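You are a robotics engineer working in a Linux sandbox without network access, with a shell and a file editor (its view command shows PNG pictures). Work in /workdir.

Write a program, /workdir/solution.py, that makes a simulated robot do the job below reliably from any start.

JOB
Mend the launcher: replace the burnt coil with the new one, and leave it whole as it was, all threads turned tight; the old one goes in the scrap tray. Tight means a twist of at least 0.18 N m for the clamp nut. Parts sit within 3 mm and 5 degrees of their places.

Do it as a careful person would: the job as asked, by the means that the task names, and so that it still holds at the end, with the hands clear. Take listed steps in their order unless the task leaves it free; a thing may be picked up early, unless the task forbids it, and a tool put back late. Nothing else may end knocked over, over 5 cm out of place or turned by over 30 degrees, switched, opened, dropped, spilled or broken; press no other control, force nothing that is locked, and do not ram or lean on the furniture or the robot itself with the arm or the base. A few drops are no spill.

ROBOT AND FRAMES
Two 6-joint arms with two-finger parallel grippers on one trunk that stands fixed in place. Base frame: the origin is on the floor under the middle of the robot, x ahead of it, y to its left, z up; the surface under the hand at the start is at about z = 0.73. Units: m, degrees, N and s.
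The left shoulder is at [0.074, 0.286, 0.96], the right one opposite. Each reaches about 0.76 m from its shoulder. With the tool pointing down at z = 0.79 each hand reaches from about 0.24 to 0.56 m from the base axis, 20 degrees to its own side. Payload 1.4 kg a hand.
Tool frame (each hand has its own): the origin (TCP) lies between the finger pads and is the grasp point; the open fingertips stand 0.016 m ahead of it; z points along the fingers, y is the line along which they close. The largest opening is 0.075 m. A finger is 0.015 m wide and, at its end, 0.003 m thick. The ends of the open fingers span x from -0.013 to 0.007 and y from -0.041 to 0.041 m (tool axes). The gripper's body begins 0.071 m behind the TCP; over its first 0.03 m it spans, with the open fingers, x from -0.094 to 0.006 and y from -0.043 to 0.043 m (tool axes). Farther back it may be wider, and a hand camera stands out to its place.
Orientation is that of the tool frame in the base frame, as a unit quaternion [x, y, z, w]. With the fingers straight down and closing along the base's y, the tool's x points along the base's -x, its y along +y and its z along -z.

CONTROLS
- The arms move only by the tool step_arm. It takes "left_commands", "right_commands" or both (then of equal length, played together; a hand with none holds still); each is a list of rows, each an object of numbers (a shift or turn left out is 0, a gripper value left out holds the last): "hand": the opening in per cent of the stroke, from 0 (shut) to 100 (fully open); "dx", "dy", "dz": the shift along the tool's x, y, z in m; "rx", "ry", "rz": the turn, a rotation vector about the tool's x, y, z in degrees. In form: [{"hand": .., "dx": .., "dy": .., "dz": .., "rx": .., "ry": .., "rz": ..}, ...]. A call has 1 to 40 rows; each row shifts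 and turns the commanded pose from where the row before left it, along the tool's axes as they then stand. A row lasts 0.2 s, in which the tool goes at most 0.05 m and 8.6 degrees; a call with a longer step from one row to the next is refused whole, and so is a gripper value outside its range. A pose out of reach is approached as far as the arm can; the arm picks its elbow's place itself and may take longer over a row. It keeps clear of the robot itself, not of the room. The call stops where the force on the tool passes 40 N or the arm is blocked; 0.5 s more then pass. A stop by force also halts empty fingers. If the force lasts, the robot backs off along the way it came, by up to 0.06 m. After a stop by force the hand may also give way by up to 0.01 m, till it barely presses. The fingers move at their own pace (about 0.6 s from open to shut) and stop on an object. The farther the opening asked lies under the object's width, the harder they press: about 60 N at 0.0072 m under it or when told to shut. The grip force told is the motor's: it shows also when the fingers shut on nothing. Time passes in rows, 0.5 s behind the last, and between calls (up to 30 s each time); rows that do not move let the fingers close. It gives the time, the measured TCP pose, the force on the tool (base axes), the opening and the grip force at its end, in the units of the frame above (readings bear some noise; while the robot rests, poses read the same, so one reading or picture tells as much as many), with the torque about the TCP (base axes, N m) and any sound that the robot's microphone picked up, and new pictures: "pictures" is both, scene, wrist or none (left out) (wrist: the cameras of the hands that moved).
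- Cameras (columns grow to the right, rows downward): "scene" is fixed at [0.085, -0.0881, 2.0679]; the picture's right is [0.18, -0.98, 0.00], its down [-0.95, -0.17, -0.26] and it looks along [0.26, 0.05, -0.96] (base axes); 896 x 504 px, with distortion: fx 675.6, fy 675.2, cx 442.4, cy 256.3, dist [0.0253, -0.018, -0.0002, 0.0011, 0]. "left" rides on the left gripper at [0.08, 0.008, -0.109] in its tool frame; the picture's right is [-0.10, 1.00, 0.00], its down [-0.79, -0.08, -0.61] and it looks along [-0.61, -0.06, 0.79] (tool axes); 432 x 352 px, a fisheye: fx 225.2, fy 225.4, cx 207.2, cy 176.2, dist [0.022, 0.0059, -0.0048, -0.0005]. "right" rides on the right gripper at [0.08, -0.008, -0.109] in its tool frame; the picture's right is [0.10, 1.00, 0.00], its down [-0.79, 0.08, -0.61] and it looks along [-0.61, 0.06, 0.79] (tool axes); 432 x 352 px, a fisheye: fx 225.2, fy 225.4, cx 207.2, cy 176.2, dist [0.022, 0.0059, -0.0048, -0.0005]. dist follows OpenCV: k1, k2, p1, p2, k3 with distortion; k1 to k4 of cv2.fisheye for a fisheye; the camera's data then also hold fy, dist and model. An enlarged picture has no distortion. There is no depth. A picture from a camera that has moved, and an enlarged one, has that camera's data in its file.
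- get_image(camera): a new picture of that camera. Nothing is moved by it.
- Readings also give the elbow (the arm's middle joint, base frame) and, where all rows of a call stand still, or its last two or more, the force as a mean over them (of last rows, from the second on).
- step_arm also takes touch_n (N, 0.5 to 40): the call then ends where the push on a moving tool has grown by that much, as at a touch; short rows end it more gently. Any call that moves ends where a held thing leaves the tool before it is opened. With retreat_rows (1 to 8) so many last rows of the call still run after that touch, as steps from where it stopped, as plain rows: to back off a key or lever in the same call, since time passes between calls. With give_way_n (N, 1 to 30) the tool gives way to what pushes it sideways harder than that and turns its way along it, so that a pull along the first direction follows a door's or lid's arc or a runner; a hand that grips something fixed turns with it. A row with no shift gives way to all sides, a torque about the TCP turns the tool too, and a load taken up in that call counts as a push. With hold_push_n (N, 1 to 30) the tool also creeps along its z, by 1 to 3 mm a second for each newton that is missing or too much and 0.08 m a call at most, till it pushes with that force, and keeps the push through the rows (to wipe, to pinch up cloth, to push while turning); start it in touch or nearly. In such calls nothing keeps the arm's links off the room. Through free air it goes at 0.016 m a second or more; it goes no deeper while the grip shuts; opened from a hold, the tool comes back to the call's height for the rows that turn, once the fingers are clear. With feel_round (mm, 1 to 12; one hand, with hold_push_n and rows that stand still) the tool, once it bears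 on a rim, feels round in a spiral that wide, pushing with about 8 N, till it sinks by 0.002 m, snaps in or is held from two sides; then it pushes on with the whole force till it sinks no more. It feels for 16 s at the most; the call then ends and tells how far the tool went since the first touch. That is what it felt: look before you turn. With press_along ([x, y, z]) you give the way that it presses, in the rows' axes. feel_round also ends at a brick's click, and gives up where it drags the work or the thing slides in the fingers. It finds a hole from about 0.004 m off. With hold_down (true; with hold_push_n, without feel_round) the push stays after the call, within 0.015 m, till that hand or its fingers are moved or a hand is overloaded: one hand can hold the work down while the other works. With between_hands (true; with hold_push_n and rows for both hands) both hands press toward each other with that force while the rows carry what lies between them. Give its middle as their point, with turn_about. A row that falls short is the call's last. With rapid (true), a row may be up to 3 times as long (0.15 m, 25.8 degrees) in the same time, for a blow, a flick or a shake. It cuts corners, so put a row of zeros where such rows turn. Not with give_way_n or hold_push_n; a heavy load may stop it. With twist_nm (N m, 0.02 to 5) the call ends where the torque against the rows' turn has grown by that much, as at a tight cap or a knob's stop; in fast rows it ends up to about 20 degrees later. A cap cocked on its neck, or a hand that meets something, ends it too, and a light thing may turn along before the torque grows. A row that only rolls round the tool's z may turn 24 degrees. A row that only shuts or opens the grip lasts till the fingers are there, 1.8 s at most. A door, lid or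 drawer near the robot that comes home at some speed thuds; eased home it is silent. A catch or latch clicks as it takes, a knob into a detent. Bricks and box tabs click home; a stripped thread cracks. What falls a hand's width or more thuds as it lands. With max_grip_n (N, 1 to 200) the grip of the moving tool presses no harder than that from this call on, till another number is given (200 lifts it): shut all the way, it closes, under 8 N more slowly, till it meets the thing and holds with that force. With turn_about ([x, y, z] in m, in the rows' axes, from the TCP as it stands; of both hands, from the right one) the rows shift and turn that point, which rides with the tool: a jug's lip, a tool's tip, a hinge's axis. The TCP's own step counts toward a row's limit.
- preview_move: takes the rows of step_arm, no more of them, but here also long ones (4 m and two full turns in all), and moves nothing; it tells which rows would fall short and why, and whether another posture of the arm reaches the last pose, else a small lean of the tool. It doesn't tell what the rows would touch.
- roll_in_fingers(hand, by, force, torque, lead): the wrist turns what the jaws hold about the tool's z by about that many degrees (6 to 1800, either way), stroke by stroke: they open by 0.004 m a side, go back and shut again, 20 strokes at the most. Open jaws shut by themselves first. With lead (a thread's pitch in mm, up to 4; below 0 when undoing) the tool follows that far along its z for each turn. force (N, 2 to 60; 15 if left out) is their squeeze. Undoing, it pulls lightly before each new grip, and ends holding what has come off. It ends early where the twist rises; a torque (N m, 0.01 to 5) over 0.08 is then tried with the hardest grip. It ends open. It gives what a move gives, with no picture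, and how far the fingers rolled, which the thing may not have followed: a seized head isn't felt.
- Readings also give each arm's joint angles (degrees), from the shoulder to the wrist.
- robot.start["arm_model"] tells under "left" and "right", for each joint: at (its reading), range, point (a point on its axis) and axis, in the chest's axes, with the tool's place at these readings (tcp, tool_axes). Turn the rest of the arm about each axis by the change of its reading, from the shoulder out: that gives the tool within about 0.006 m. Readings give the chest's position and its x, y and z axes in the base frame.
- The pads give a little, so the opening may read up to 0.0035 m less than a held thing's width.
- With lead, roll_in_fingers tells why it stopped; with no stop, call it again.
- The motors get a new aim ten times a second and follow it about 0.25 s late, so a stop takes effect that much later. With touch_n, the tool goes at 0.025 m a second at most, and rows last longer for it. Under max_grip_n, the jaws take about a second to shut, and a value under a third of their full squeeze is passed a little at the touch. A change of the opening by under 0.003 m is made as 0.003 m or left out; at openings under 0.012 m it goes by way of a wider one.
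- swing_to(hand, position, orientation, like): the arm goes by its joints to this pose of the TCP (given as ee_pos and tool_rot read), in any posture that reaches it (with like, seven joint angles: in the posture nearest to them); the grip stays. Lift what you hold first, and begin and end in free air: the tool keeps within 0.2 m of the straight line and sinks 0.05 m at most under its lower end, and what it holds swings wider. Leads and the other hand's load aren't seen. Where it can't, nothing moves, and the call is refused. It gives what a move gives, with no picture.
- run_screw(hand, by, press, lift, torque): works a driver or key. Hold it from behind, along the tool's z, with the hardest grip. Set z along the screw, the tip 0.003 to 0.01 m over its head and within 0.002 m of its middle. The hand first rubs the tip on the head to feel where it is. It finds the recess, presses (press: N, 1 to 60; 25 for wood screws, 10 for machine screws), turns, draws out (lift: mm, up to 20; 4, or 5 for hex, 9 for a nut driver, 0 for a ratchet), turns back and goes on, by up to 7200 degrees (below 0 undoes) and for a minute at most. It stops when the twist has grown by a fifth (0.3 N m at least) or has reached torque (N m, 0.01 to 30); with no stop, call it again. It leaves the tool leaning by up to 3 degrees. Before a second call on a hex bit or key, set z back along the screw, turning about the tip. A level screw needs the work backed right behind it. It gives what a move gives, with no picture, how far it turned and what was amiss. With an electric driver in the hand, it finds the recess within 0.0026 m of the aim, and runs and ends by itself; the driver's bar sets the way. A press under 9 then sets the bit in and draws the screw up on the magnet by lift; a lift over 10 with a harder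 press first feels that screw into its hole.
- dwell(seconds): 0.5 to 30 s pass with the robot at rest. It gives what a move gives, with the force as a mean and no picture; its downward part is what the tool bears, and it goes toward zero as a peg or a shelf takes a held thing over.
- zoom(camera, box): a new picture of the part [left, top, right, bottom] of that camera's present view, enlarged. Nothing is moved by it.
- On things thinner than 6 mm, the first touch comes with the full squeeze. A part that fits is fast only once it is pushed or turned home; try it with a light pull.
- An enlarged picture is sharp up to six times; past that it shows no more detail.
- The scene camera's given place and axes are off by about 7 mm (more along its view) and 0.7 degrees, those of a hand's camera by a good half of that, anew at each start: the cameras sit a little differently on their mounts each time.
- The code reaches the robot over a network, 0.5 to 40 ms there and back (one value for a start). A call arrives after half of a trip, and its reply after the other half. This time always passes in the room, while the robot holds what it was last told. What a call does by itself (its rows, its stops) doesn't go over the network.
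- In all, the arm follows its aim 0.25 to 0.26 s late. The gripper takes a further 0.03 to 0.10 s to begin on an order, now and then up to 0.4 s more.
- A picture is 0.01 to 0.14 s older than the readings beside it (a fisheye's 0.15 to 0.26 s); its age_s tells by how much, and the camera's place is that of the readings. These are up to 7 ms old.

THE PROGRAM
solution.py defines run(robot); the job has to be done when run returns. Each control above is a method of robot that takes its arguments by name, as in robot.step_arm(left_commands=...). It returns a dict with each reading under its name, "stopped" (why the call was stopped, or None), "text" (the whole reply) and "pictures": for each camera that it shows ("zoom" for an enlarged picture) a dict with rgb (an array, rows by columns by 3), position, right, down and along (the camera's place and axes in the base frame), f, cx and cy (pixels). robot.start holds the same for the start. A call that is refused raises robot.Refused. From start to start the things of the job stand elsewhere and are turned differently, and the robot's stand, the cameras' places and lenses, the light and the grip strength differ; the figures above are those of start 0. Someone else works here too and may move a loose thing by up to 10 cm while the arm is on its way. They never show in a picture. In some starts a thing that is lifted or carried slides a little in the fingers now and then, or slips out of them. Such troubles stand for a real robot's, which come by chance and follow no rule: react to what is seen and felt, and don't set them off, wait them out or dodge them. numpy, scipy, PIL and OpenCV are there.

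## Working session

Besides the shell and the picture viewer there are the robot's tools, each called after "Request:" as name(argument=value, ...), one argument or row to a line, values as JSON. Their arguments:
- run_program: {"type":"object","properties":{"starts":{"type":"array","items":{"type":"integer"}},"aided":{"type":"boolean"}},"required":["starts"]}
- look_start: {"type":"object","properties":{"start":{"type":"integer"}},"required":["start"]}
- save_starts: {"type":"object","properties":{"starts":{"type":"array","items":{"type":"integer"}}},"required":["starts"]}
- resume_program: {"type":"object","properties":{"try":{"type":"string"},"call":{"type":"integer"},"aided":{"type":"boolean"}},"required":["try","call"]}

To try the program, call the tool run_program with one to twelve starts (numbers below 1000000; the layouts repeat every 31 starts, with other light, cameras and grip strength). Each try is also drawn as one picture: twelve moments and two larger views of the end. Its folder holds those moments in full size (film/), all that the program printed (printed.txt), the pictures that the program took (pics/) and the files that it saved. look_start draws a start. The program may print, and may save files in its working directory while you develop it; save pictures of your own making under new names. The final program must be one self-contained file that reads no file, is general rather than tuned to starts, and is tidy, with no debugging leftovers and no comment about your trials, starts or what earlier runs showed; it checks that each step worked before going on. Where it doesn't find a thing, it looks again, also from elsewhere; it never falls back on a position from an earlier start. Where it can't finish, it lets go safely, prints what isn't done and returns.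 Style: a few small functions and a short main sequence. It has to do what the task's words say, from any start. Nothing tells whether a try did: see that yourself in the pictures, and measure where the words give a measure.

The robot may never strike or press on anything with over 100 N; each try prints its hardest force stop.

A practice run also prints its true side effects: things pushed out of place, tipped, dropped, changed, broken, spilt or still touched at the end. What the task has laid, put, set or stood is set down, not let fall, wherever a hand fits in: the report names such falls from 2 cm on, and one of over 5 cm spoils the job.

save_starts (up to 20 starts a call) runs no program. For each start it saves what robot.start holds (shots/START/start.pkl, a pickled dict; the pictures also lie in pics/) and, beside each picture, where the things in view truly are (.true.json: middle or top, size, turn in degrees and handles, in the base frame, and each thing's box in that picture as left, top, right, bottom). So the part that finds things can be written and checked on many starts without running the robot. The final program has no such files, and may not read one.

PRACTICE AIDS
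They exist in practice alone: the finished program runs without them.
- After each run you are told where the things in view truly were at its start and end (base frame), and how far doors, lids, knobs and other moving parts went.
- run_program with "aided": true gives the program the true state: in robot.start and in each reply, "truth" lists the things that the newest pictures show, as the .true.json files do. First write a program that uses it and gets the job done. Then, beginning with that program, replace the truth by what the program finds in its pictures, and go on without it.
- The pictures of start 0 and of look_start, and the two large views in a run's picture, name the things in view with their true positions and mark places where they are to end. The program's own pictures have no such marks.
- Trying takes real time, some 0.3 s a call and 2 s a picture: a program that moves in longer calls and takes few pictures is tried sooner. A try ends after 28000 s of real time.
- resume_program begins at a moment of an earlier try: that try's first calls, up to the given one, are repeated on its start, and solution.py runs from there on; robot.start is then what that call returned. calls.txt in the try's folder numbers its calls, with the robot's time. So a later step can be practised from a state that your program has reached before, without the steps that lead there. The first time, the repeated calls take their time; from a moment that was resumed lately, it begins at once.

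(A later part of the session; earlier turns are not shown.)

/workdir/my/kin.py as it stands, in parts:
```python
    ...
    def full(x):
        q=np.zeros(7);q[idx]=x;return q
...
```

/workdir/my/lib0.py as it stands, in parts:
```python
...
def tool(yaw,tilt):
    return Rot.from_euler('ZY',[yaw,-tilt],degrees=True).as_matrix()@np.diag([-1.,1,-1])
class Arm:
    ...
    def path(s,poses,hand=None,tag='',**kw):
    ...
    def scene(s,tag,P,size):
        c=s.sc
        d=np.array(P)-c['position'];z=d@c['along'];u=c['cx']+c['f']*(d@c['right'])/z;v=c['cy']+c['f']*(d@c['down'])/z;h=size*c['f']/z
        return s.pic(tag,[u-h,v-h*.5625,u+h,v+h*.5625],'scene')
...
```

View /workdir/my/a.jpg

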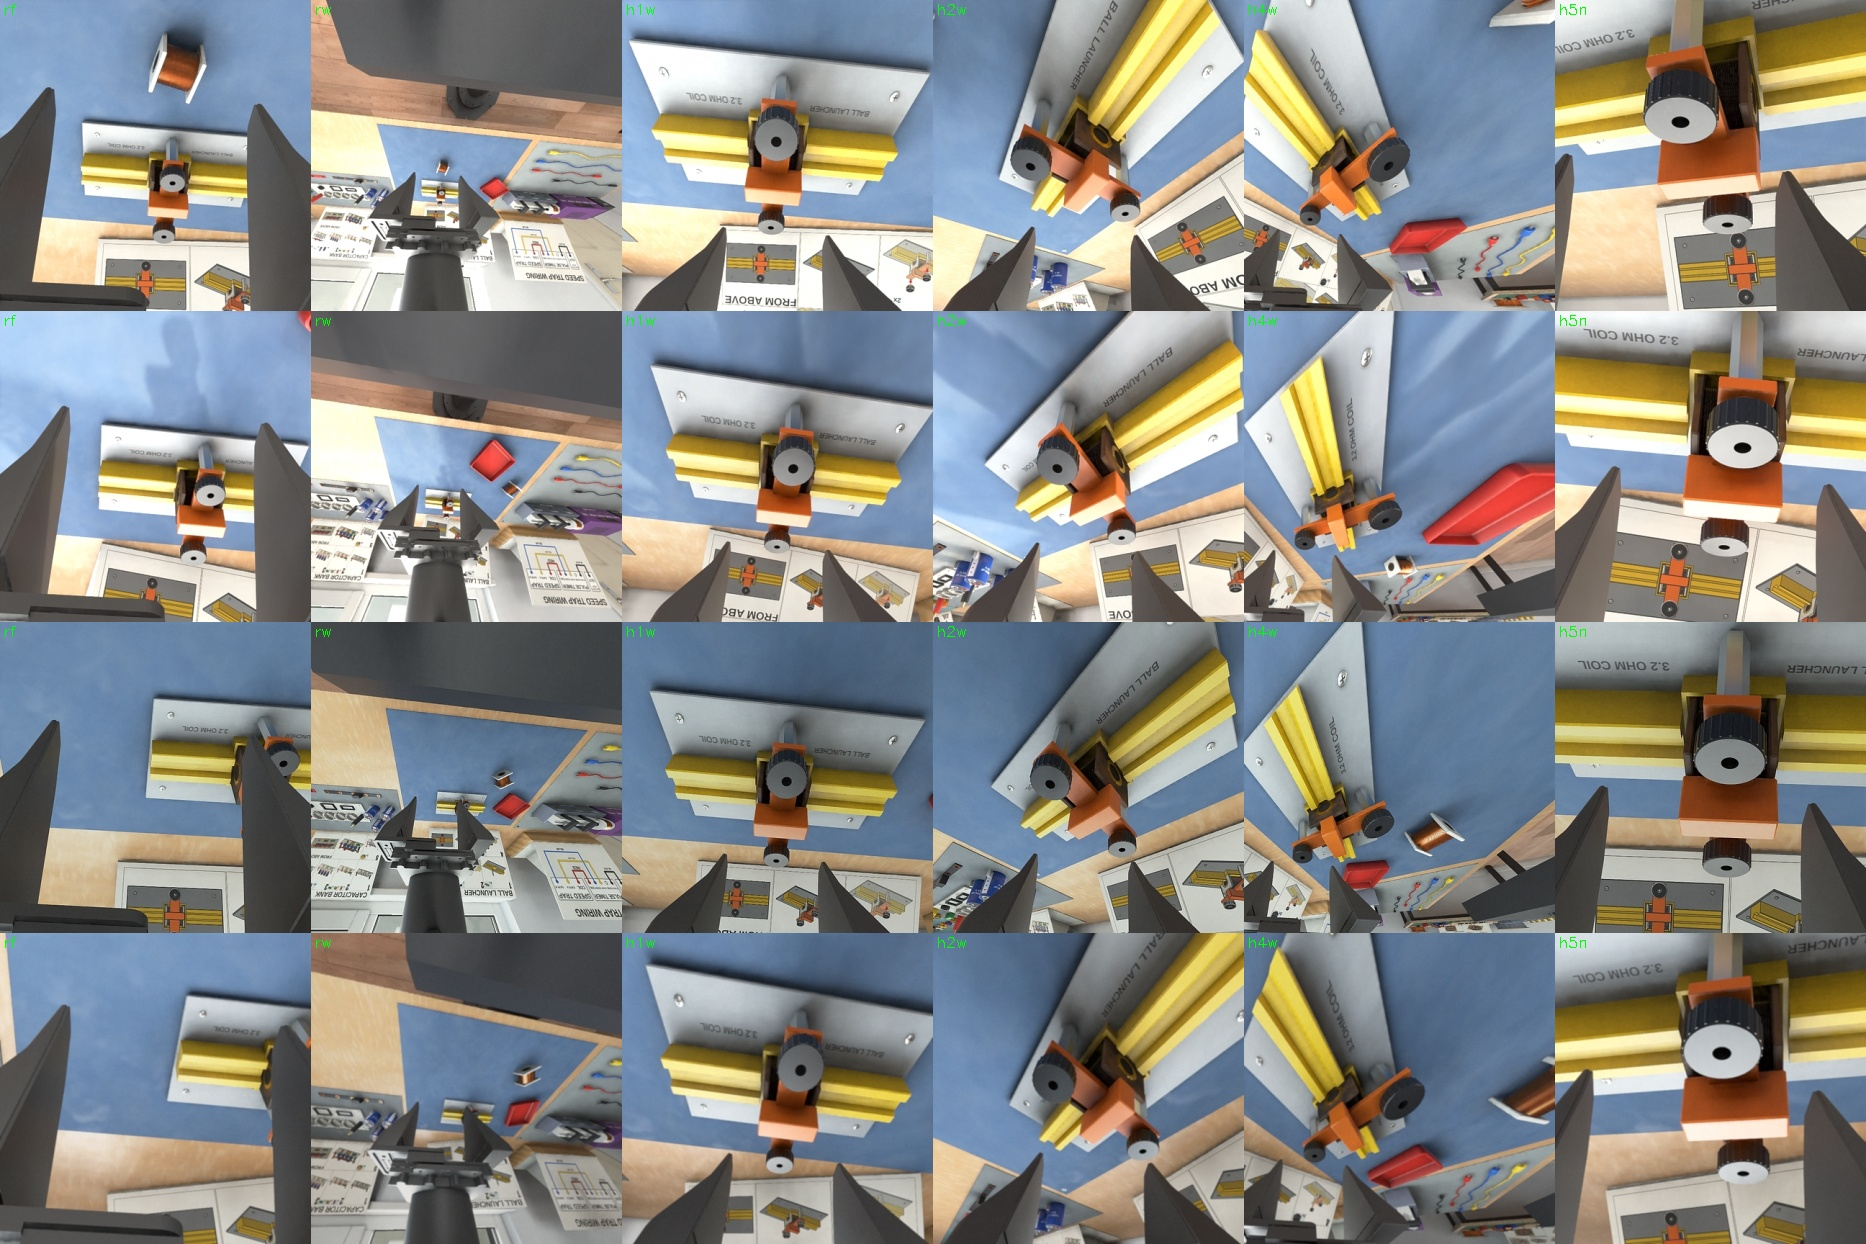

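View /workdir/my/b.jpg

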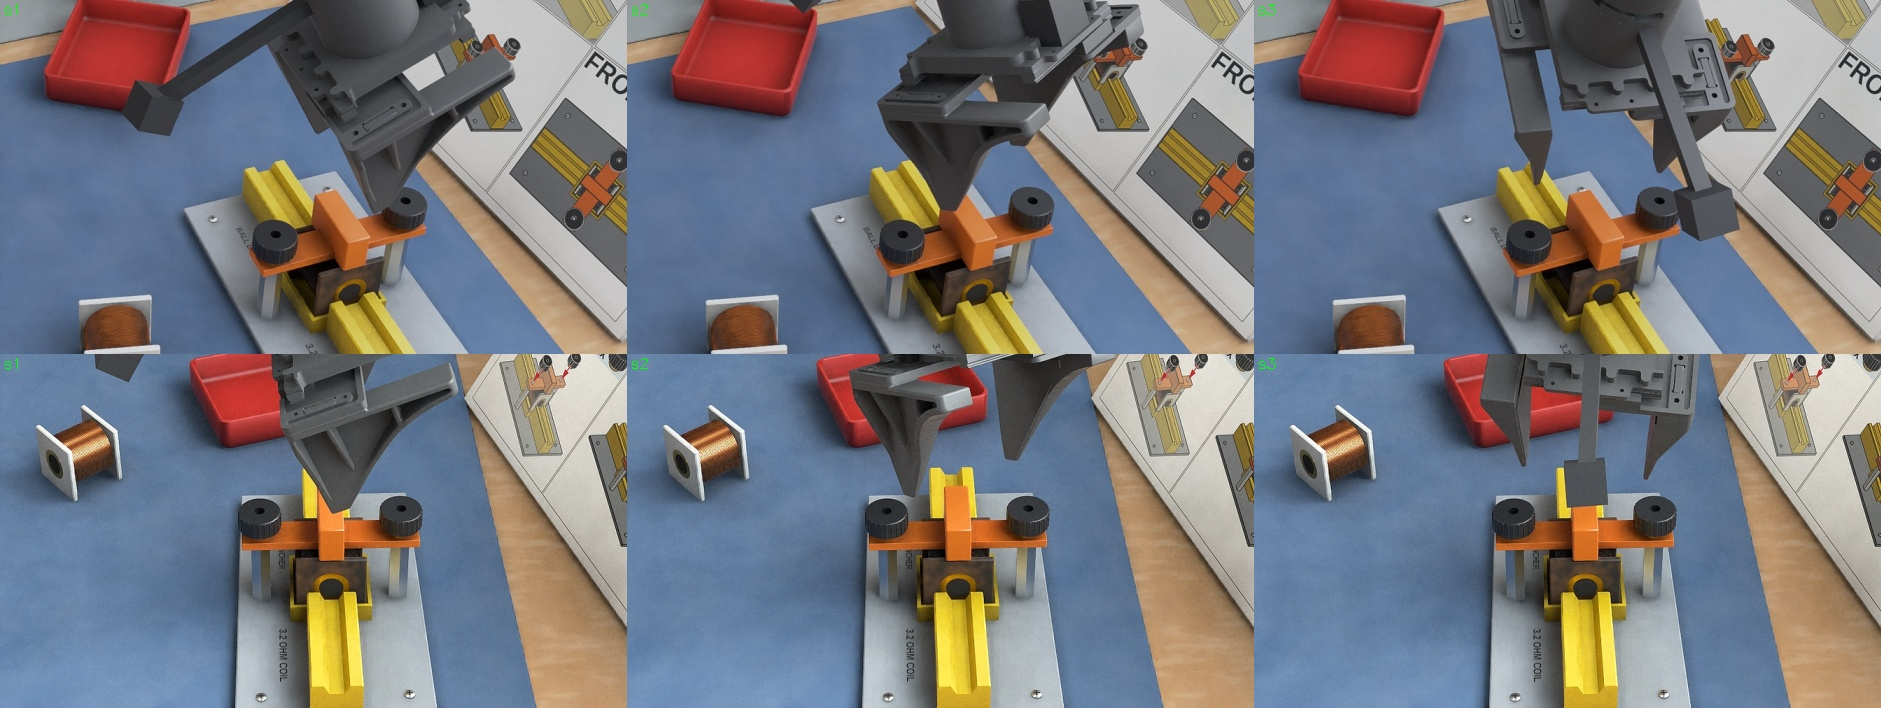

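```bash
cd /workdir; mkdir -p src; cat > src/a_vision.py <<'E'
import itertools

import cv2
import numpy as np
from scipy.spatial import ConvexHull
from scipy.spatial.transform import Rotation

MM = 0.001
DEG = np.pi / 180
UP = np.array([0.0, 0.0, 1.0])


# ---------------------------------------------------------------- poses (4 x 4 matrices)

def pose(place=(0, 0, 0), axes=None):
    out = np.eye(4)
    out[:3, 3] = place
    if axes is not None:
        out[:3, :3] = axes
    return out


def turn(axis, degrees):
    return pose(axes=Rotation.from_euler(axis, degrees, degrees=True).as_matrix())


def rise(height):
    return pose((0, 0, height))


def inv(frame):
    return pose(-frame[:3, :3].T @ frame[:3, 3], frame[:3, :3].T)


def apply(frame, points):
    return np.asarray(points) @ frame[:3, :3].T + frame[:3, 3]


def to_twist(frame):
    return np.r_[frame[:3, 3], Rotation.from_matrix(frame[:3, :3]).as_rotvec()]


def from_twist(twist):
    return pose(twist[:3], Rotation.from_rotvec(twist[3:]).as_matrix())


def unit(vectors):
    return vectors / (np.linalg.norm(vectors, axis=-1, keepdims=True) + 1e-12)


# ---------------------------------------------------------------- shapes

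# Typical look of each surface: log brightness, log red/green, log blue/green.
PAINT = {
    "mat": (0.0, -0.30, 0.29), "steel": (0.15, 0.0, 0.02), "yellow": (0.15, 0.12, -0.95),
    "orange": (0.0, 0.65, -0.65), "black": (-0.9, 0.0, 0.05), "hole": (-2.0, 0.0, 0.05),
    "white": (0.45, 0.0, 0.0), "copper": (-0.4, 0.65, -0.6), "soot": (-0.9, 0.25, -0.2),
    "red": (-0.2, 1.2, 0.0),
}


class Solid:
    """A convex piece of a thing, given by its corners in mm."""

    def __init__(self, corners, paint, traced=True):
        self.corners = np.asarray(corners, float) * MM
        self.paint = np.array(PAINT[paint])
        self.traced = traced
        hull = ConvexHull(self.corners)
        _, first = np.unique(hull.equations.round(5), axis=0, return_index=True)
        self.planes = hull.equations[first]
        ends, faces = [], []
        for i, neighbours in enumerate(hull.neighbors):
            for k, j in enumerate(neighbours):
                if i < j and hull.equations[i, :3] @ hull.equations[j, :3] < 0.9999:
                    ends.append(np.delete(hull.simplices[i], k))
                    faces.append(hull.equations[[i, j]])
        self.ends, self.faces = np.array(ends), np.array(faces)
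        self.sharp = np.sum(self.faces[:, 0, :3] * self.faces[:, 1, :3], axis=1) < 0.6

    def edges_seen_from(self, eye):
        front = (self.faces[..., :3] @ eye + self.faces[..., 3] > 0).sum(axis=1)
        return self.corners[self.ends[(front == 1) | ((front == 2) & self.sharp)]]


def box(xs, ys, zs, bevel=0.0):
    corners = np.array(list(itertools.product(xs, ys, zs)), float)
    if not bevel:
        return corners
    inward = np.sign(corners.mean(axis=0) - corners) * bevel
    return np.vstack([corners + inward * (1 - axis) for axis in np.eye(3)])


def drum(radius, zs, x=0.0, y=0.0, sides=32):
    angles = np.arange(sides) * 2 * np.pi / sides
    return np.array([(x + radius * np.cos(a), y + radius * np.sin(a), z) for z in zs for a in angles])


class Thing:
    """A rigid thing: its solids and where it is believed to be."""

    def __init__(self, name, solids, where=None):
        self.name, self.solids, self.pose = name, solids, where
        self.planes = np.vstack([s.planes for s in solids])
        self.starts = np.cumsum([0] + [len(s.planes) for s in solids[:-1]])


# ---------------------------------------------------------------- pictures and model fitting

class View:
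    """An undistorted picture with the pose of its camera."""

    def __init__(self, picture, where=None):
        self.rgb = picture["rgb"].astype(np.float32)
        self.f, self.centre = picture["f"], np.array([picture["cx"], picture["cy"]]) + PIXEL
        self.size = np.array(self.rgb.shape[1::-1])
        self.pose = camera_pose(picture) if where is None else where
        red, green, blue = cv2.split(np.log(cv2.GaussianBlur(self.rgb, (0, 0), 0.8) + 10))
        self.look = cv2.merge([0.35 * red + 0.5 * green + 0.15 * blue, red - green, blue - green])

    def project(self, points):
        local = apply(inv(self.pose), points)
        return self.centre + self.f * local[..., :2] / np.maximum(local[..., 2:], 5 * MM)

    def rays(self, pixels):
        flat = (np.asarray(pixels, float) - self.centre) / self.f
        return np.concatenate([flat, np.ones_like(flat[..., :1])], axis=-1) @ self.pose[:3, :3].T

    def shows(self, pixels, margin=3):
        return np.all((pixels >= margin) & (pixels < self.size - margin), axis=-1)


PIXEL = 0.0


def camera_pose(picture):
    axes = np.column_stack([picture["right"], picture["down"], picture["along"]])
    return pose(picture["position"], Rotation.from_matrix(axes).as_matrix())


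def sample(image, pixels):
    grid = pixels.reshape(len(pixels), -1, 2).astype(np.float32)
    values = cv2.remap(image, grid, None, cv2.INTER_LINEAR, borderMode=cv2.BORDER_REPLICATE)
    return values.reshape(pixels.shape[:-1] + (-1,))


def cast(view, things, pixels):
    """Depth, paint and surface normal of what the model shows at these pixels."""
    rays = view.rays(pixels)
    depth = np.full(len(rays), 9.0)
    paint = np.tile(PAINT["mat"], (len(rays), 1))
    normal = np.zeros((len(rays), 3))
    for thing in things:
        normals = thing.planes[:, :3] @ thing.pose[:3, :3].T
        gaps = normals @ (view.pose[:3, 3] - thing.pose[:3, 3]) + thing.planes[:, 3]
        slopes = normals @ rays.T + 1e-12
        reach = -gaps[:, None] / slopes
        enter, leave = np.where(slopes < 0, reach, 0), np.where(slopes > 0, reach, 9)
        for solid, first in zip(thing.solids, thing.starts):
            rows = slice(first, first + len(solid.planes))
            near = enter[rows].max(axis=0)
            hit = (near > 0) & (near < leave[rows].min(axis=0)) & (near < depth)
            depth[hit], paint[hit] = near[hit], solid.paint
            normal[hit] = normals[rows][enter[rows][:, hit].argmax(axis=0)]
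    return depth, paint, normal


def outline(view, traced, things, spacing=4.0):
    """Points on the visible edges, their normals in the picture, and the change of look across."""
    eye = view.pose[:3, 3]
    edges = np.vstack([apply(t.pose, s.edges_seen_from(apply(inv(t.pose), eye)))
                       for t in traced for s in t.solids if s.traced])
    ends = np.clip(view.project(edges), -view.size, 2 * view.size)
    run = np.r_[0, np.cumsum(np.linalg.norm(ends[:, 1] - ends[:, 0], axis=1))]
    along = np.interp(np.arange(spacing / 2, run[-1], spacing), run, np.arange(len(run)))
    start, stop = edges[along.astype(int)].transpose(1, 0, 2)
    points = start + (stop - start) * (along % 1)[:, None]
    inside = view.shows(view.project(points)) & ((points - eye) @ view.pose[:3, 2] > 0.02)
    points, tangents = points[inside], unit(stop - start)[inside]
    pixels = view.project(points)
    across = unit(view.project(points + tangents * 0.1 * MM) - pixels)[:, ::-1] * (1, -1)
    probes = pixels + np.array([-3.0, -0.3, 0.3, 3.0])[:, None, None] * across
    depth, paint, normal = (a.reshape((4, len(points)) + a.shape[1:])
                            for a in cast(view, things, probes.reshape(-1, 2)))
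    change = paint[2] - paint[1]
    visible = depth[1:3].min(axis=0) > (points - eye) @ view.pose[:3, 2] * (1 - 4 / view.f) - 1.5 * MM
    plain = np.all((paint[0] == paint[1]) & (paint[2] == paint[3]), axis=1)
    crease = np.sum(normal[1] * normal[2], axis=1) < 0.7
    crease &= np.minimum(np.sum(normal[0] * normal[1], axis=1), np.sum(normal[2] * normal[3], axis=1)) > 0.9
    keep = visible & plain & (change.any(axis=1) | crease)
    return points[keep], across[keep], unit(change[keep] * (0.5, 1, 1))


def edge_score(view, pixels, across, change):
    """How well the picture shows the expected edges (rows) at the given pixels (columns), 0 to 1."""
    step = sample(view.look, pixels + 1.5 * across[:, None]) - sample(view.look, pixels - 1.5 * across[:, None])
    step = step * (0.5, 1, 1)
    size = np.linalg.norm(step, axis=-1) + 1e-6
    match = np.maximum(np.sum(step * change[:, None], axis=-1), 0)
    score = np.where(change.any(axis=1)[:, None], match ** 2 / size, 0.5 * size)
    return score / (score + 0.15)


def find_edges(view, pixels, across, change, reach):
    """Offset in pixels from each model point to its edge in the picture, and a weight."""
    offsets = np.arange(-reach - 0.5, reach + 0.6, 0.5)
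    line = pixels[:, None] + offsets[:, None] * across[:, None]
    score = strength = edge_score(view, line, across, change)
    if reach <= 3:
        side = across[:, None, ::-1] * (1, -1)
        step = sum(sample(view.rgb, line + k * side + 0.75 * across[:, None])
                   - sample(view.rgb, line + k * side - 0.75 * across[:, None]) for k in (-1, 0, 1))
        strength = np.linalg.norm(step, axis=-1)
    before, here, after = strength[:, :-2], strength[:, 1:-1], strength[:, 2:]
    merit = (here >= before) * (here > after) * score[:, 1:-1]
    best = (merit * np.sqrt(here) * np.exp(-0.5 * (offsets[1:-1] / reach) ** 2)).argmax(axis=1)
    at = np.arange(len(best)), best
    shift = 0.25 * (after[at] - before[at]) / np.maximum(2 * here[at] - before[at] - after[at], 1e-6)
    return offsets[1:-1][best] + np.clip(shift, -0.25, 0.25), np.clip((merit[at] - 0.12) / 0.3, 0, 1)


def pixel_motion(view, points, frame):
    """How the points' pixels move per unit of twist in the frame: n x 2 x 6."""
    local, pixels = apply(inv(frame), points), view.project(points)
    return np.stack([(view.project(apply(frame @ from_twist(d), local)) - pixels) / 1e-5
                     for d in np.eye(6) * 1e-5], axis=-1)


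def best_shift(view, pixels, across, change, reach):
    """The shift of the whole outline, in pixels, that suits the picture best."""
    steps = np.arange(-reach, reach + 1, 2.0)
    shifts = np.stack(np.meshgrid(steps, steps), axis=-1).reshape(-1, 2)
    some = slice(None, None, len(pixels) // 150 + 1)
    score = edge_score(view, pixels[some, None] + shifts, across[some], change[some]).mean(axis=0)
    score = cv2.GaussianBlur(score.reshape(len(steps), -1), (0, 0), 0.8).ravel()
    return shifts[(score * (1 - 0.1 * np.sum(shifts ** 2, axis=1) / reach ** 2)).argmax()]


def fit(views, traced, carried, still, frame, spread, search=0):
    """Move the traced things (and those carried with them) till their edges match the views.

    `spread` is the expected error along and about the axes of `frame`, in mm and degrees.
    Returns the motion, the share of the edges that were found, and the information matrix.
    """
    prior = np.diag(1 / (np.asarray(spread) * np.repeat([MM, DEG], 3)) ** 2)
    twist, found, info = np.zeros(6), 0.0, prior
    for reaches in ([[search]] if search else []) + [[10, 8, 6], [5, 4, 3], [2.5, 2, 2]]:
        moved = frame @ from_twist(twist)
        ghosts = [Thing(t.name, t.solids, moved @ inv(frame) @ t.pose) for t in traced + carried]
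        lines = [(v, *outline(v, ghosts[:len(traced)], ghosts + still)) for v in views]
        lines = [(v, apply(inv(moved), p), a, c) for v, p, a, c in lines if len(p) > 5]
        if not lines:
            return np.eye(4), 0.0, prior
        for reach in reaches:
            rows = [edge_rows(*line, frame @ from_twist(twist), reach, len(reaches) == 1) for line in lines]
            slope, miss, weight = (np.concatenate(part) for part in zip(*rows))
            step = np.zeros(6)
            for scale in (reach, reach / 2, reach / 4, reach / 4):
                trust = weight / (1 + ((miss - slope @ step) / scale) ** 2) ** 2 / max(reach / 2, 1) ** 2
                info = prior + slope.T @ (slope * trust[:, None])
                step = np.linalg.solve(info, slope.T @ (trust * miss) - prior @ twist)
            twist = to_twist(from_twist(twist) @ from_twist(step))
            found = np.mean((weight > 0.1) & (np.abs(miss - slope @ step) < 1.0))
    return frame @ from_twist(twist) @ inv(frame), found, info


def edge_rows(view, local, across, change, frame, reach, together):
    """Rows of the least-squares problem for one view: slopes, misses and weights."""
    points = apply(frame, local)
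    pixels = view.project(points)
    slope = np.einsum("ni,nij->nj", across, pixel_motion(view, points, frame))
    if together:
        return slope, across @ best_shift(view, pixels, across, change, reach), np.full(len(points), reach)
    return (slope, *find_edges(view, pixels, across, change, reach))
E
cat > my/dev.py <<'E'
import sys,pickle;sys.path.insert(0,'/workdir/src');sys.path.insert(0,'/workdir/my')
import a_vision
from a_vision import *
np.set_printoptions(precision=2,suppress=True,linewidth=200)
def draw(v,traced,things,k=2,txt=''):
    im=cv2.resize(v.rgb[...,::-1].astype(np.uint8),None,fx=k,fy=k,interpolation=cv2.INTER_CUBIC)
    P,a,c=outline(v,traced,things)
    if len(P):
        uv=v.project(P);m,w=find_edges(v,uv,a,c,2)
        for p,mm,ww in zip(uv,m,w):
            cv2.circle(im,tuple(np.round(((p+.5)*k-.5)*16).astype(int).tolist()),20,(0,255,0) if abs(mm)<1 and ww>.1 else (255,0,255),-1,cv2.LINE_AA,4)
    cv2.putText(im,txt,(4,18),0,.6,(0,255,255),2)
    return im
def montage(ims,cols,out='/workdir/my/a.jpg'):
    H=max(i.shape[0] for i in ims);W=max(i.shape[1] for i in ims);P=[]
    for i in ims:
        p=np.zeros((H,W,3),np.uint8);p[:i.shape[0],:i.shape[1]]=i;P.append(p)
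    while len(P)%cols:P.append(P[0]*0)
    cv2.imwrite(out,np.vstack([np.hstack(P[i:i+cols]) for i in range(0,len(P),cols)]),[1,92])
def tw(T): return to_twist(T)/np.repeat([MM,DEG],3)
E
cat > my/model0.py <<'E'
from dev import *
P0=dict(px=62,py=110,pt=4,pb=.5,rx=15,ry0=24.5,ry1=105,rz=30,gx=8,gx0=5,gz=23,kx=28,ky=27,kz=16,kw=3,hr=7,
 bx=58,by=10,bz0=57,bz1=63,bb=.4,cx=8,cy=23,cz0=57,cz1=83,cb=.6,nr=13.3,nt=12.3,nz0=66,nz1=81,nh=3.2,nk=9)
def shapes(p):
    g=type('P',(),p)
    L=[(box((-g.px,g.px),(-g.py,g.py),(0,g.pt),g.pb),'steel',1)]
    for s in (-1,1):
        ys=(s*g.ry0,s*g.ry1)
        L.append((box((-g.rx,g.rx),ys,(g.pt,g.gz)),'yellow',1))
        for t in (-1,1):
            L.append(([(t*x,y,z) for y in ys for x,z in [(g.rx,g.gz),(g.rx,g.rz),(g.gx,g.rz),(g.gx0,g.gz)]],'yellow',1))
        L.append((box((-g.kx,g.kx),(s*(g.ky-g.kw),s*g.ky),(g.pt,g.kz)),'yellow',1))
        L.append((box((s*(g.kx-g.kw),s*g.kx),(-g.ky,g.ky),(g.pt,g.kz)),'yellow',1))
        L.append((drum(g.hr,(g.pt,57),0,s*46,6)[:,[1,0,2]],'steel',0))
    B=[(box((-g.bx,g.bx),(-g.by,g.by),(g.bz0,g.bz1),g.bb),'orange',1),(box((-g.cx,g.cx),(-g.cy,g.cy),(g.cz0,g.cz1),g.cb),'orange',1)]
    N=[(np.vstack([drum(g.nr,(g.nz0+1,g.nz1-1.5)),drum(g.nt,(g.nz0,g.nz1))]),'black',1),(drum(g.nh,(g.nz1-1,g.nz1+.01),sides=16),'hole',1),(drum(g.nk,(63,g.nz0)),'black',0)]
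    C=[(box((-23,23),(s*19,s*22),(10,56),.7),'soot',0) for s in (-1,1)]+[(drum(20,(-19,19),0,33)[:,[0,2,1]],'soot',0)]
    return dict(L=L,B=B,N=N,C=C)
def build(p,L):
    S={k:[Solid(*a) for a in v] for k,v in shapes(p).items()}
    return [Thing('L',S['L'],pose(L)),Thing('B',S['B'],pose(L)),Thing('N',S['N'],pose(L+[-.046,0,0])),Thing('N',S['N'],pose(L+[.046,0,0])),Thing('C',S['C'],pose(L))]
def fingers(T,w):
    out=[]
    for s in (-1,1):
        pts=[(6,0,16),(-4,0,16),(6,s*3,16),(-4,s*3,16),(8,0,-55),(-45,0,-55),(8,s*22,-55),(-45,s*22,-55)]
        out.append(Thing('f',[Solid(pts,'black')],T@pose((0,s*w/2,0))))
    return out
E
cat > /tmp/a.py <<'E'
import sys,time;sys.path.insert(0,'my')
from model0 import *
ims=[]
for s,tags in [(5,['s_mid','h2w']),(17,['s_all','h1w'])]:
    log=pickle.load(open(f'runs/005_start{s}/log.pkl','rb'));L=log[0]['L']
    for e in log:
        if e['kind']=='pic' and e['tag'] in tags:
            T=build(P0,L);v=View(e['c']);tool=pose(e['p'],e['R']);F=fingers(tool,e['w']);t0=time.time()
            if e['cam']=='scene': D,q,I=fit([v],T[:4],T[4:],[],v.pose,[7,7,15,1,1,1],search=90)
            else: D,q,I=fit([v],T[:4],T[4:],F,tool,[8,8,8,4,4,4],search=40)
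            print(s,e['tag'],q,tw(inv(tool)@inv(D)@tool),time.time()-t0)
            for t in T:t.pose=D@t.pose
            ims.append(draw(v,T[:4]+F,T+F,1.25 if e['cam']=='scene' else 1.8))
cv2.imwrite('my/a.jpg',np.vstack([np.hstack([ims[i],ims[i+1][:ims[i].shape[0]]]) for i in (0,2)]))
E
python3 /tmp/a.py
```

```text
5 s_mid 0.41232227488151657 [  7.97  16.61 -12.71  -0.1    0.69  -0.69] 0.38956451416015625
5 h2w 0.6049689440993788 [-1.8   0.8   1.62 -0.03 -1.02  0.55] 0.15206384658813477
17 s_all 0.49162995594713654 [  8.64 -22.56   0.5    1.71   0.46  -0.55] 0.3473646640777588
17 h1w 0.6517739816031537 [-5.01 -8.48 10.89  0.62  4.32 -1.96] 0.1436910629272461
```

View /workdir/my/a.jpg

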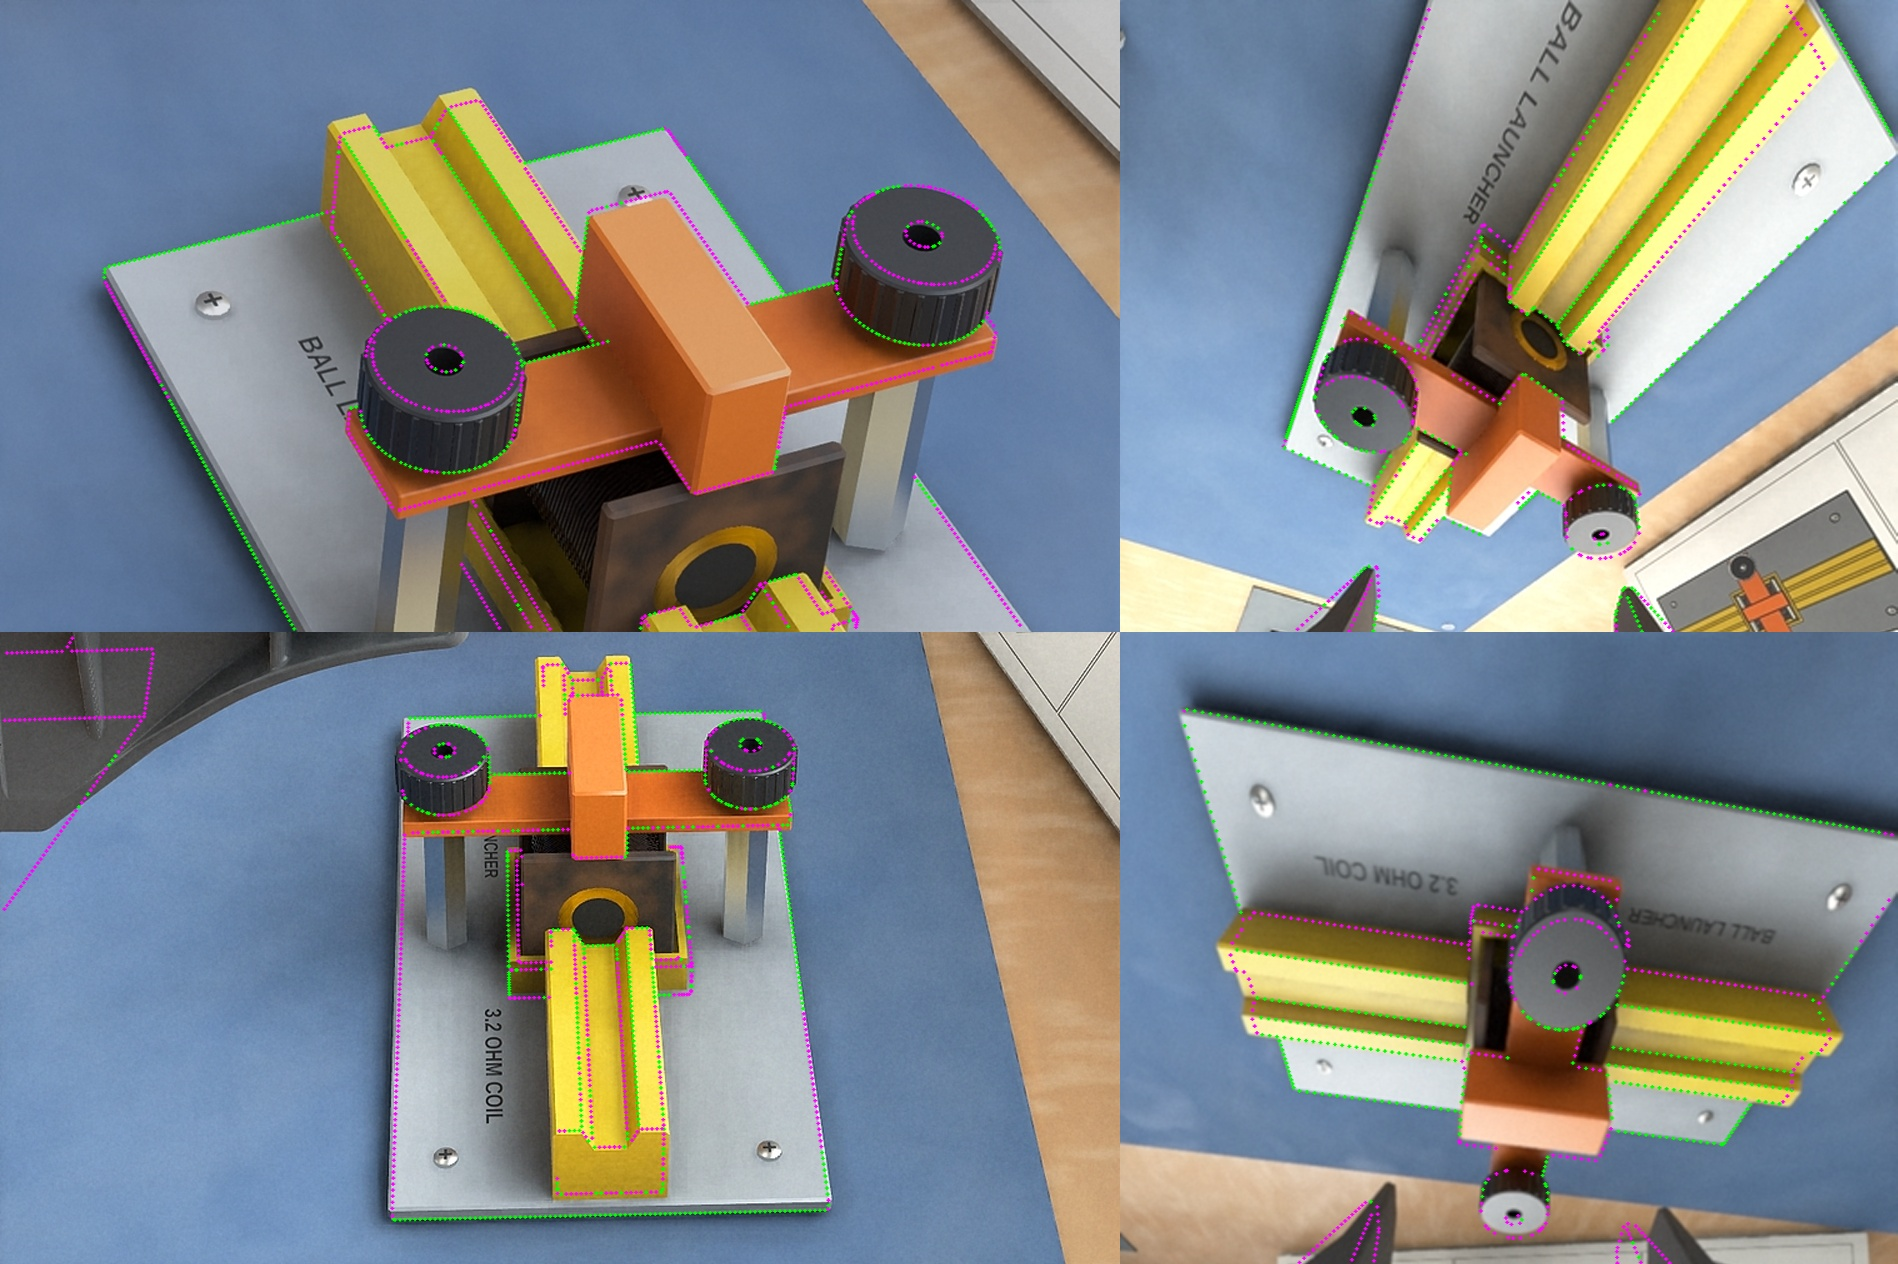

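```bash
cd /workdir; cat > my/ba.py <<'E'
from dev import *
def locate(P,things):
    """for world points on edges: (thing idx, solid idx, i, j, t)"""
    A=[];meta=[]
    for a,t in enumerate(things):
        for b,s in enumerate(t.solids):
            if s.traced:
                A.append(apply(t.pose,s.corners[s.ends]));meta+=[(a,b,i,j) for i,j in s.ends]
    A=np.vstack(A);d=A[:,1]-A[:,0]
    t=np.clip(np.einsum('nek,ek->ne',P[:,None]-A[:,0],d)/np.sum(d*d,1),0,1)
    dist=np.linalg.norm(A[:,0]+t[...,None]*d-P[:,None],axis=2);k=dist.argmin(1)
    return np.array(meta)[k],t[np.arange(len(P)),k]
def rows(v,traced,things,shapes,p,keys,reach,cache={}):
    P,a,c=outline(v,traced,things)
    uv=v.project(P);m,w=find_edges(v,uv,a,c,reach)
    meta,t=locate(P,traced)
    key=tuple(p.items())
    if key not in cache:
        cache.clear();S0=shapes(p);Ss=[shapes({**p,k:p[k]+.01}) for k in keys]
        cache[key]={n:[np.stack([(np.array(S[n][b][0],float)-np.array(S0[n][b][0],float))/.01*MM for S in Ss],-1) for b in range(len(S0[n]))] for n in S0}
    dS=cache[key]
    dP=np.array([traced[A].pose[:3,:3]@(dS[traced[A].name][b][i]*(1-tt)+dS[traced[A].name][b][j]*tt) for (A,b,i,j),tt in zip(meta,t)])
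    Jt=np.einsum('ni,nij->nj',a,pixel_motion(v,P,pose(P.mean(0))))
    return np.einsum('nk,nkp->np',Jt[:,:3],dP),Jt,m,w,meta,a,P
def solve(R,nk,reach,lam=4):
    dp=np.zeros(nk);ds=[np.zeros(r[1].shape[1]) for r in R]
    for sc in (reach,reach/2,reach/3,reach/3):
        H=np.eye(nk)*lam;g=np.zeros(nk);K=[]
        for r,d in zip(R,ds):
            Jp,Jt,m,w=r[:4];W=w/(1+((m-Jp@dp-Jt@d)/sc)**2)**2
            A=np.linalg.inv(Jt.T@(Jt*W[:,None])+np.eye(Jt.shape[1])*1e3);B=Jp.T@(Jt*W[:,None])
            H+=Jp.T@(Jp*W[:,None])-B@A@B.T;g+=Jp.T@(W*m)-B@A@Jt.T@(W*m);K.append((A,W))
        dp=np.linalg.solve(H,g);ds=[A@r[1].T@(W*(r[2]-r[0]@dp)) for r,(A,W) in zip(R,K)]
    return dp
E
cat > /tmp/a.py <<'E'
import sys,time;sys.path.insert(0,'my')
import model0
from model0 import *
from ba import *
p=dict(P0,ry1=109,pb=0.5,kx=27,ky=26.5)
keys=[k for k in p if k not in('px','py','hr','nk','pb')]
V=[]
for s in (5,8,13,17):
    log=pickle.load(open(f'runs/005_start{s}/log.pkl','rb'));L=log[0]['L']
    for e in log:
        if e['kind']=='pic' and (e['tag'] in('s_all','s_mid') or e['tag'][0]=='h'): V.append((s,e,L,View(e['c'])))
for it,reach in enumerate([5,4,3,2.5,2,2]):
    R=[];Q=[]
    for s,e,L,v in V:
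        T=build(p,L);tool=v.pose@inv(camera_pose(e['c']))@pose(e['p'],e['R']);F=fingers(tool,e['w'])
        if e['cam']=='scene': F=[];D,q,I=fit([v],T[:4],T[4:],[],v.pose,[17,17,25,2,2,2],search=90*(it==0))
        else: D,q,I=fit([v],T[:4],T[4:],F,tool,[8,8,8,4,4,4],search=60*(it==0))
        v.pose=inv(D)@v.pose;Q.append(q);tool=inv(D)@tool
        if F:F=fingers(tool,e['w'])
        R.append(rows(v,T[:4],T+F,shapes,p,keys,reach))
        if it==5: print(s,e['tag'],'%.2f'%q,(tool[:3,3]-e['p'])*1e3,tw(inv(D@D)@v.pose@inv(camera_pose(e['c'])))[3:],int(v.f))
    dp=solve(R,len(keys),reach)
    for k,d in zip(keys,dp):p[k]+=d
    p['bb']=max(p['bb'],.05);p['cb']=max(p['cb'],.05)
    print(it,np.mean(Q),' '.join(f'{k}={p[k]:.2f}' for k in keys) if it in(2,5) else '')
pickle.dump((p,[(s,e['tag'],v.pose) for s,e,L,v in V]),open('my/ba1.pkl','wb'))
E
python3 /tmp/a.py
```

```text
0 0.5654245234079115 
1 0.7759316967959534 
2 0.7921365421626364 pt=4.47 rx=15.58 ry0=26.13 ry1=108.07 rz=30.80 gx=7.91 gx0=4.48 gz=24.18 kx=26.85 ky=25.90 kz=17.67 kw=3.22 bx=57.96 by=10.99 bz0=54.17 bz1=60.37 bb=0.48 cx=8.03 cy=22.99 cz0=54.14 cz1=80.39 cb=0.91 nr=13.97 nt=13.20 nz0=65.31 nz1=78.25 nh=3.30
3 0.8157624440267607 
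4 0.8121313028176552 
5 s_all 0.89 [-8.9  14.7  10.14] [0.78 0.44 0.5 ] 2137
5 s_mid 0.90 [-8.97 14.67 10.17] [0.79 0.44 0.49] 3573
5 h0w 0.94 [ 0.7  -0.1  -1.56] [-1.93 -0.64 -0.85] 452
5 h0n 0.82 [ 0.69 -0.14 -1.68] [-1.93 -0.68 -0.85] 772
5 h1w 0.90 [-1.2   3.53 -1.42] [-1.13 -0.27 -1.32] 267
5 h1n 0.83 [-1.23  3.45 -1.63] [-1.1  -0.24 -1.3 ] 441
5 h2w 0.88 [ 1.17  0.67 -0.78] [-1.64 -1.16 -0.95] 265
5 h2n 0.87 [ 1.    0.62 -0.83] [-1.53 -1.14 -0.89] 444
5 h3w 0.98 [-2.05  1.82 -3.11] [-2.24  0.5  -0.76] 266
5 h3n 0.97 [-2.02  1.83 -3.25] [-2.27  0.45 -0.78] 446
5 h4w 0.93 [-0.78  0.86 -1.95] [-1.6   0.23 -1.3 ] 158
5 h4n 0.89 [-0.99  0.89 -2.94] [-1.58  0.29 -1.48] 319
5 h5w 0.90 [ 0.37  0.4  -2.62] [-1.19 -0.48 -1.4 ] 285
5 h5n 0.76 [ 0.21  0.3  -2.5 ] [-1.23 -0.49 -1.45] 563
8 s_all 0.22 [-1.08 -0.08 -0.3 ] [-0.2  -0.   -0.24] 2710
8 s_mid 0.17 [-0.03 -2.41 -2.25] [-0.07 -0.05 -0.08] 4552
8 h0w 0.87 [-3.58 -8.12 -0.31] [-1.59  0.42  0.35] 452
8 h0n 0.75 [-3.42 -8.25 -0.69] [-1.58  0.43  0.37] 773
8 h1w 0.88 [-6.55 -7.24 -4.25] [-1.66  0.83  0.32] 267
8 h1n 0.79 [-6.44 -7.33 -4.51] [-1.65  0.87  0.32] 446
8 h2w 0.87 [-6.42 -4.75 -3.08] [-1.86  0.93  0.07] 267
8 h2n 0.84 [-6.45 -4.88 -3.32] [-1.82  0.84  0.13] 441
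8 h3w 0.94 [ 4.99 -7.18 -4.05] [-1.52  1.13  0.44] 264
8 h3n 0.91 [ 5.01 -7.24 -4.07] [-1.54  1.1   0.45] 442
8 h4w 0.98 [ 0.36 -9.75 -4.75] [-1.4   1.21  0.38] 164
8 h4n 0.97 [ 0.25 -9.69 -4.93] [-1.44  1.09  0.33] 327
8 h5w 0.93 [-5.45 -9.92 -5.  ] [-1.82  0.88  0.11] 290
8 h5n 0.73 [ -5.33 -10.    -5.19] [-1.82  0.87  0.12] 569
13 s_all 0.65 [13.28  9.05  1.07] [ 0.49 -0.64  0.16] 2516
13 s_mid 0.79 [13.33  9.25  1.31] [ 0.43 -0.64  0.16] 4190
13 h0w 0.84 [-4.81 -5.88  2.52] [-1.4   2.81 -1.39] 451
13 h0n 0.81 [-4.67 -6.09  2.16] [-1.46  2.76 -1.42] 774
13 h1w 0.87 [-7.89 -4.29 -4.7 ] [-0.96  2.97 -1.  ] 267
13 h1n 0.87 [-7.85 -4.74 -5.53] [-1.01  3.07 -1.  ] 443
13 h2w 0.89 [-3.98 -1.43 -3.73] [-1.1   2.37 -1.3 ] 265
13 h2n 0.86 [-3.98 -1.47 -3.73] [-1.04  2.36 -1.33] 445
13 h3w 0.99 [  0.1  -13.61  -4.07] [-2.24  3.6  -0.94] 264
13 h3n 0.96 [  0.16 -13.55  -4.2 ] [-2.25  3.56 -0.96] 441
13 h4w 0.27 [  4.8    0.18 -20.83] [0.37 5.47 1.1 ] 163
13 h4n 0.24 [  4.22  -1.8  -16.34] [-0.33  7.21  2.43] 325
13 h5w 0.91 [-6.39 -6.78 -6.  ] [-1.29  2.93 -0.99] 289
13 h5n 0.76 [-6.23 -6.83 -6.25] [-1.29  2.96 -1.03] 566
17 s_all 0.92 [ -9.89 -16.34 -13.1 ] [-0.7   0.02  0.2 ] 2236
17 s_mid 0.86 [ -9.93 -16.33 -13.02] [-0.71  0.02  0.2 ] 3758
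17 h0w 0.72 [ 8.78 -9.81 -5.31] [-0.8   3.26  1.41] 454
17 h0n 0.79 [ 9.01 -9.91 -5.75] [-0.74  3.24  1.45] 772
17 h1w 0.74 [ 8.27 -8.45 -7.73] [-1.42  3.63  1.5 ] 267
17 h1n 0.84 [ 8.34 -8.58 -8.28] [-1.4   3.68  1.53] 443
17 h2w 0.32 [ -5.95 -17.15   0.21] [ 1.21  1.69 -0.49] 267
17 h2n 0.85 [ -2.3  -16.13  -5.12] [-0.95  4.23  1.37] 443
17 h3w 0.94 [ 7.52  7.99 -5.93] [-0.75  3.01  1.51] 264
17 h3n 0.92 [ 7.54  7.87 -5.83] [-0.72  3.01  1.49] 442
17 h4w 0.96 [ 9.92 -1.87 -8.25] [-1.05  3.43  1.22] 160
17 h4n 0.91 [10.01 -1.82 -8.48] [-1.01  3.4   1.2 ] 320
17 h5w 0.91 [  5.9  -13.91  -7.66] [-1.44  3.86  1.33] 284
17 h5n 0.72 [  5.87 -13.93  -7.8 ] [-1.52  3.88  1.28] 560
5 0.8109711351621082 pt=4.68 rx=15.85 ry0=26.12 ry1=108.14 rz=30.79 gx=7.95 gx0=4.48 gz=24.30 kx=26.89 ky=25.93 kz=17.85 kw=2.41 bx=57.98 by=11.01 bz0=54.37 bz1=60.47 bb=0.43 cx=8.03 cy=23.01 cz0=54.32 cz1=80.57 cb=0.89 nr=14.00 nt=13.17 nz0=65.47 nz1=78.42 nh=3.31
```

```bash
cd /workdir
cat > /tmp/a.py <<'E'
import cv2,numpy as np
def c(f,b,k): return cv2.resize(cv2.imread(f)[b[1]:b[3],b[0]:b[2]],None,fx=k,fy=k,interpolation=cv2.INTER_CUBIC)
g=lambda a:(255*(a/255.)**.7).astype(np.uint8)
cv2.imwrite('my/a.jpg',g(np.hstack([c('runs/005_start8/rf.png',[0,100,432,400],2),c('runs/005_start17/s2.png',[340,0,640,240],2.5),c('runs/005_start17/s3.png',[310,0,410,200],3)])))
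E
python3 /tmp/a.py
```

```text
(no output)
```

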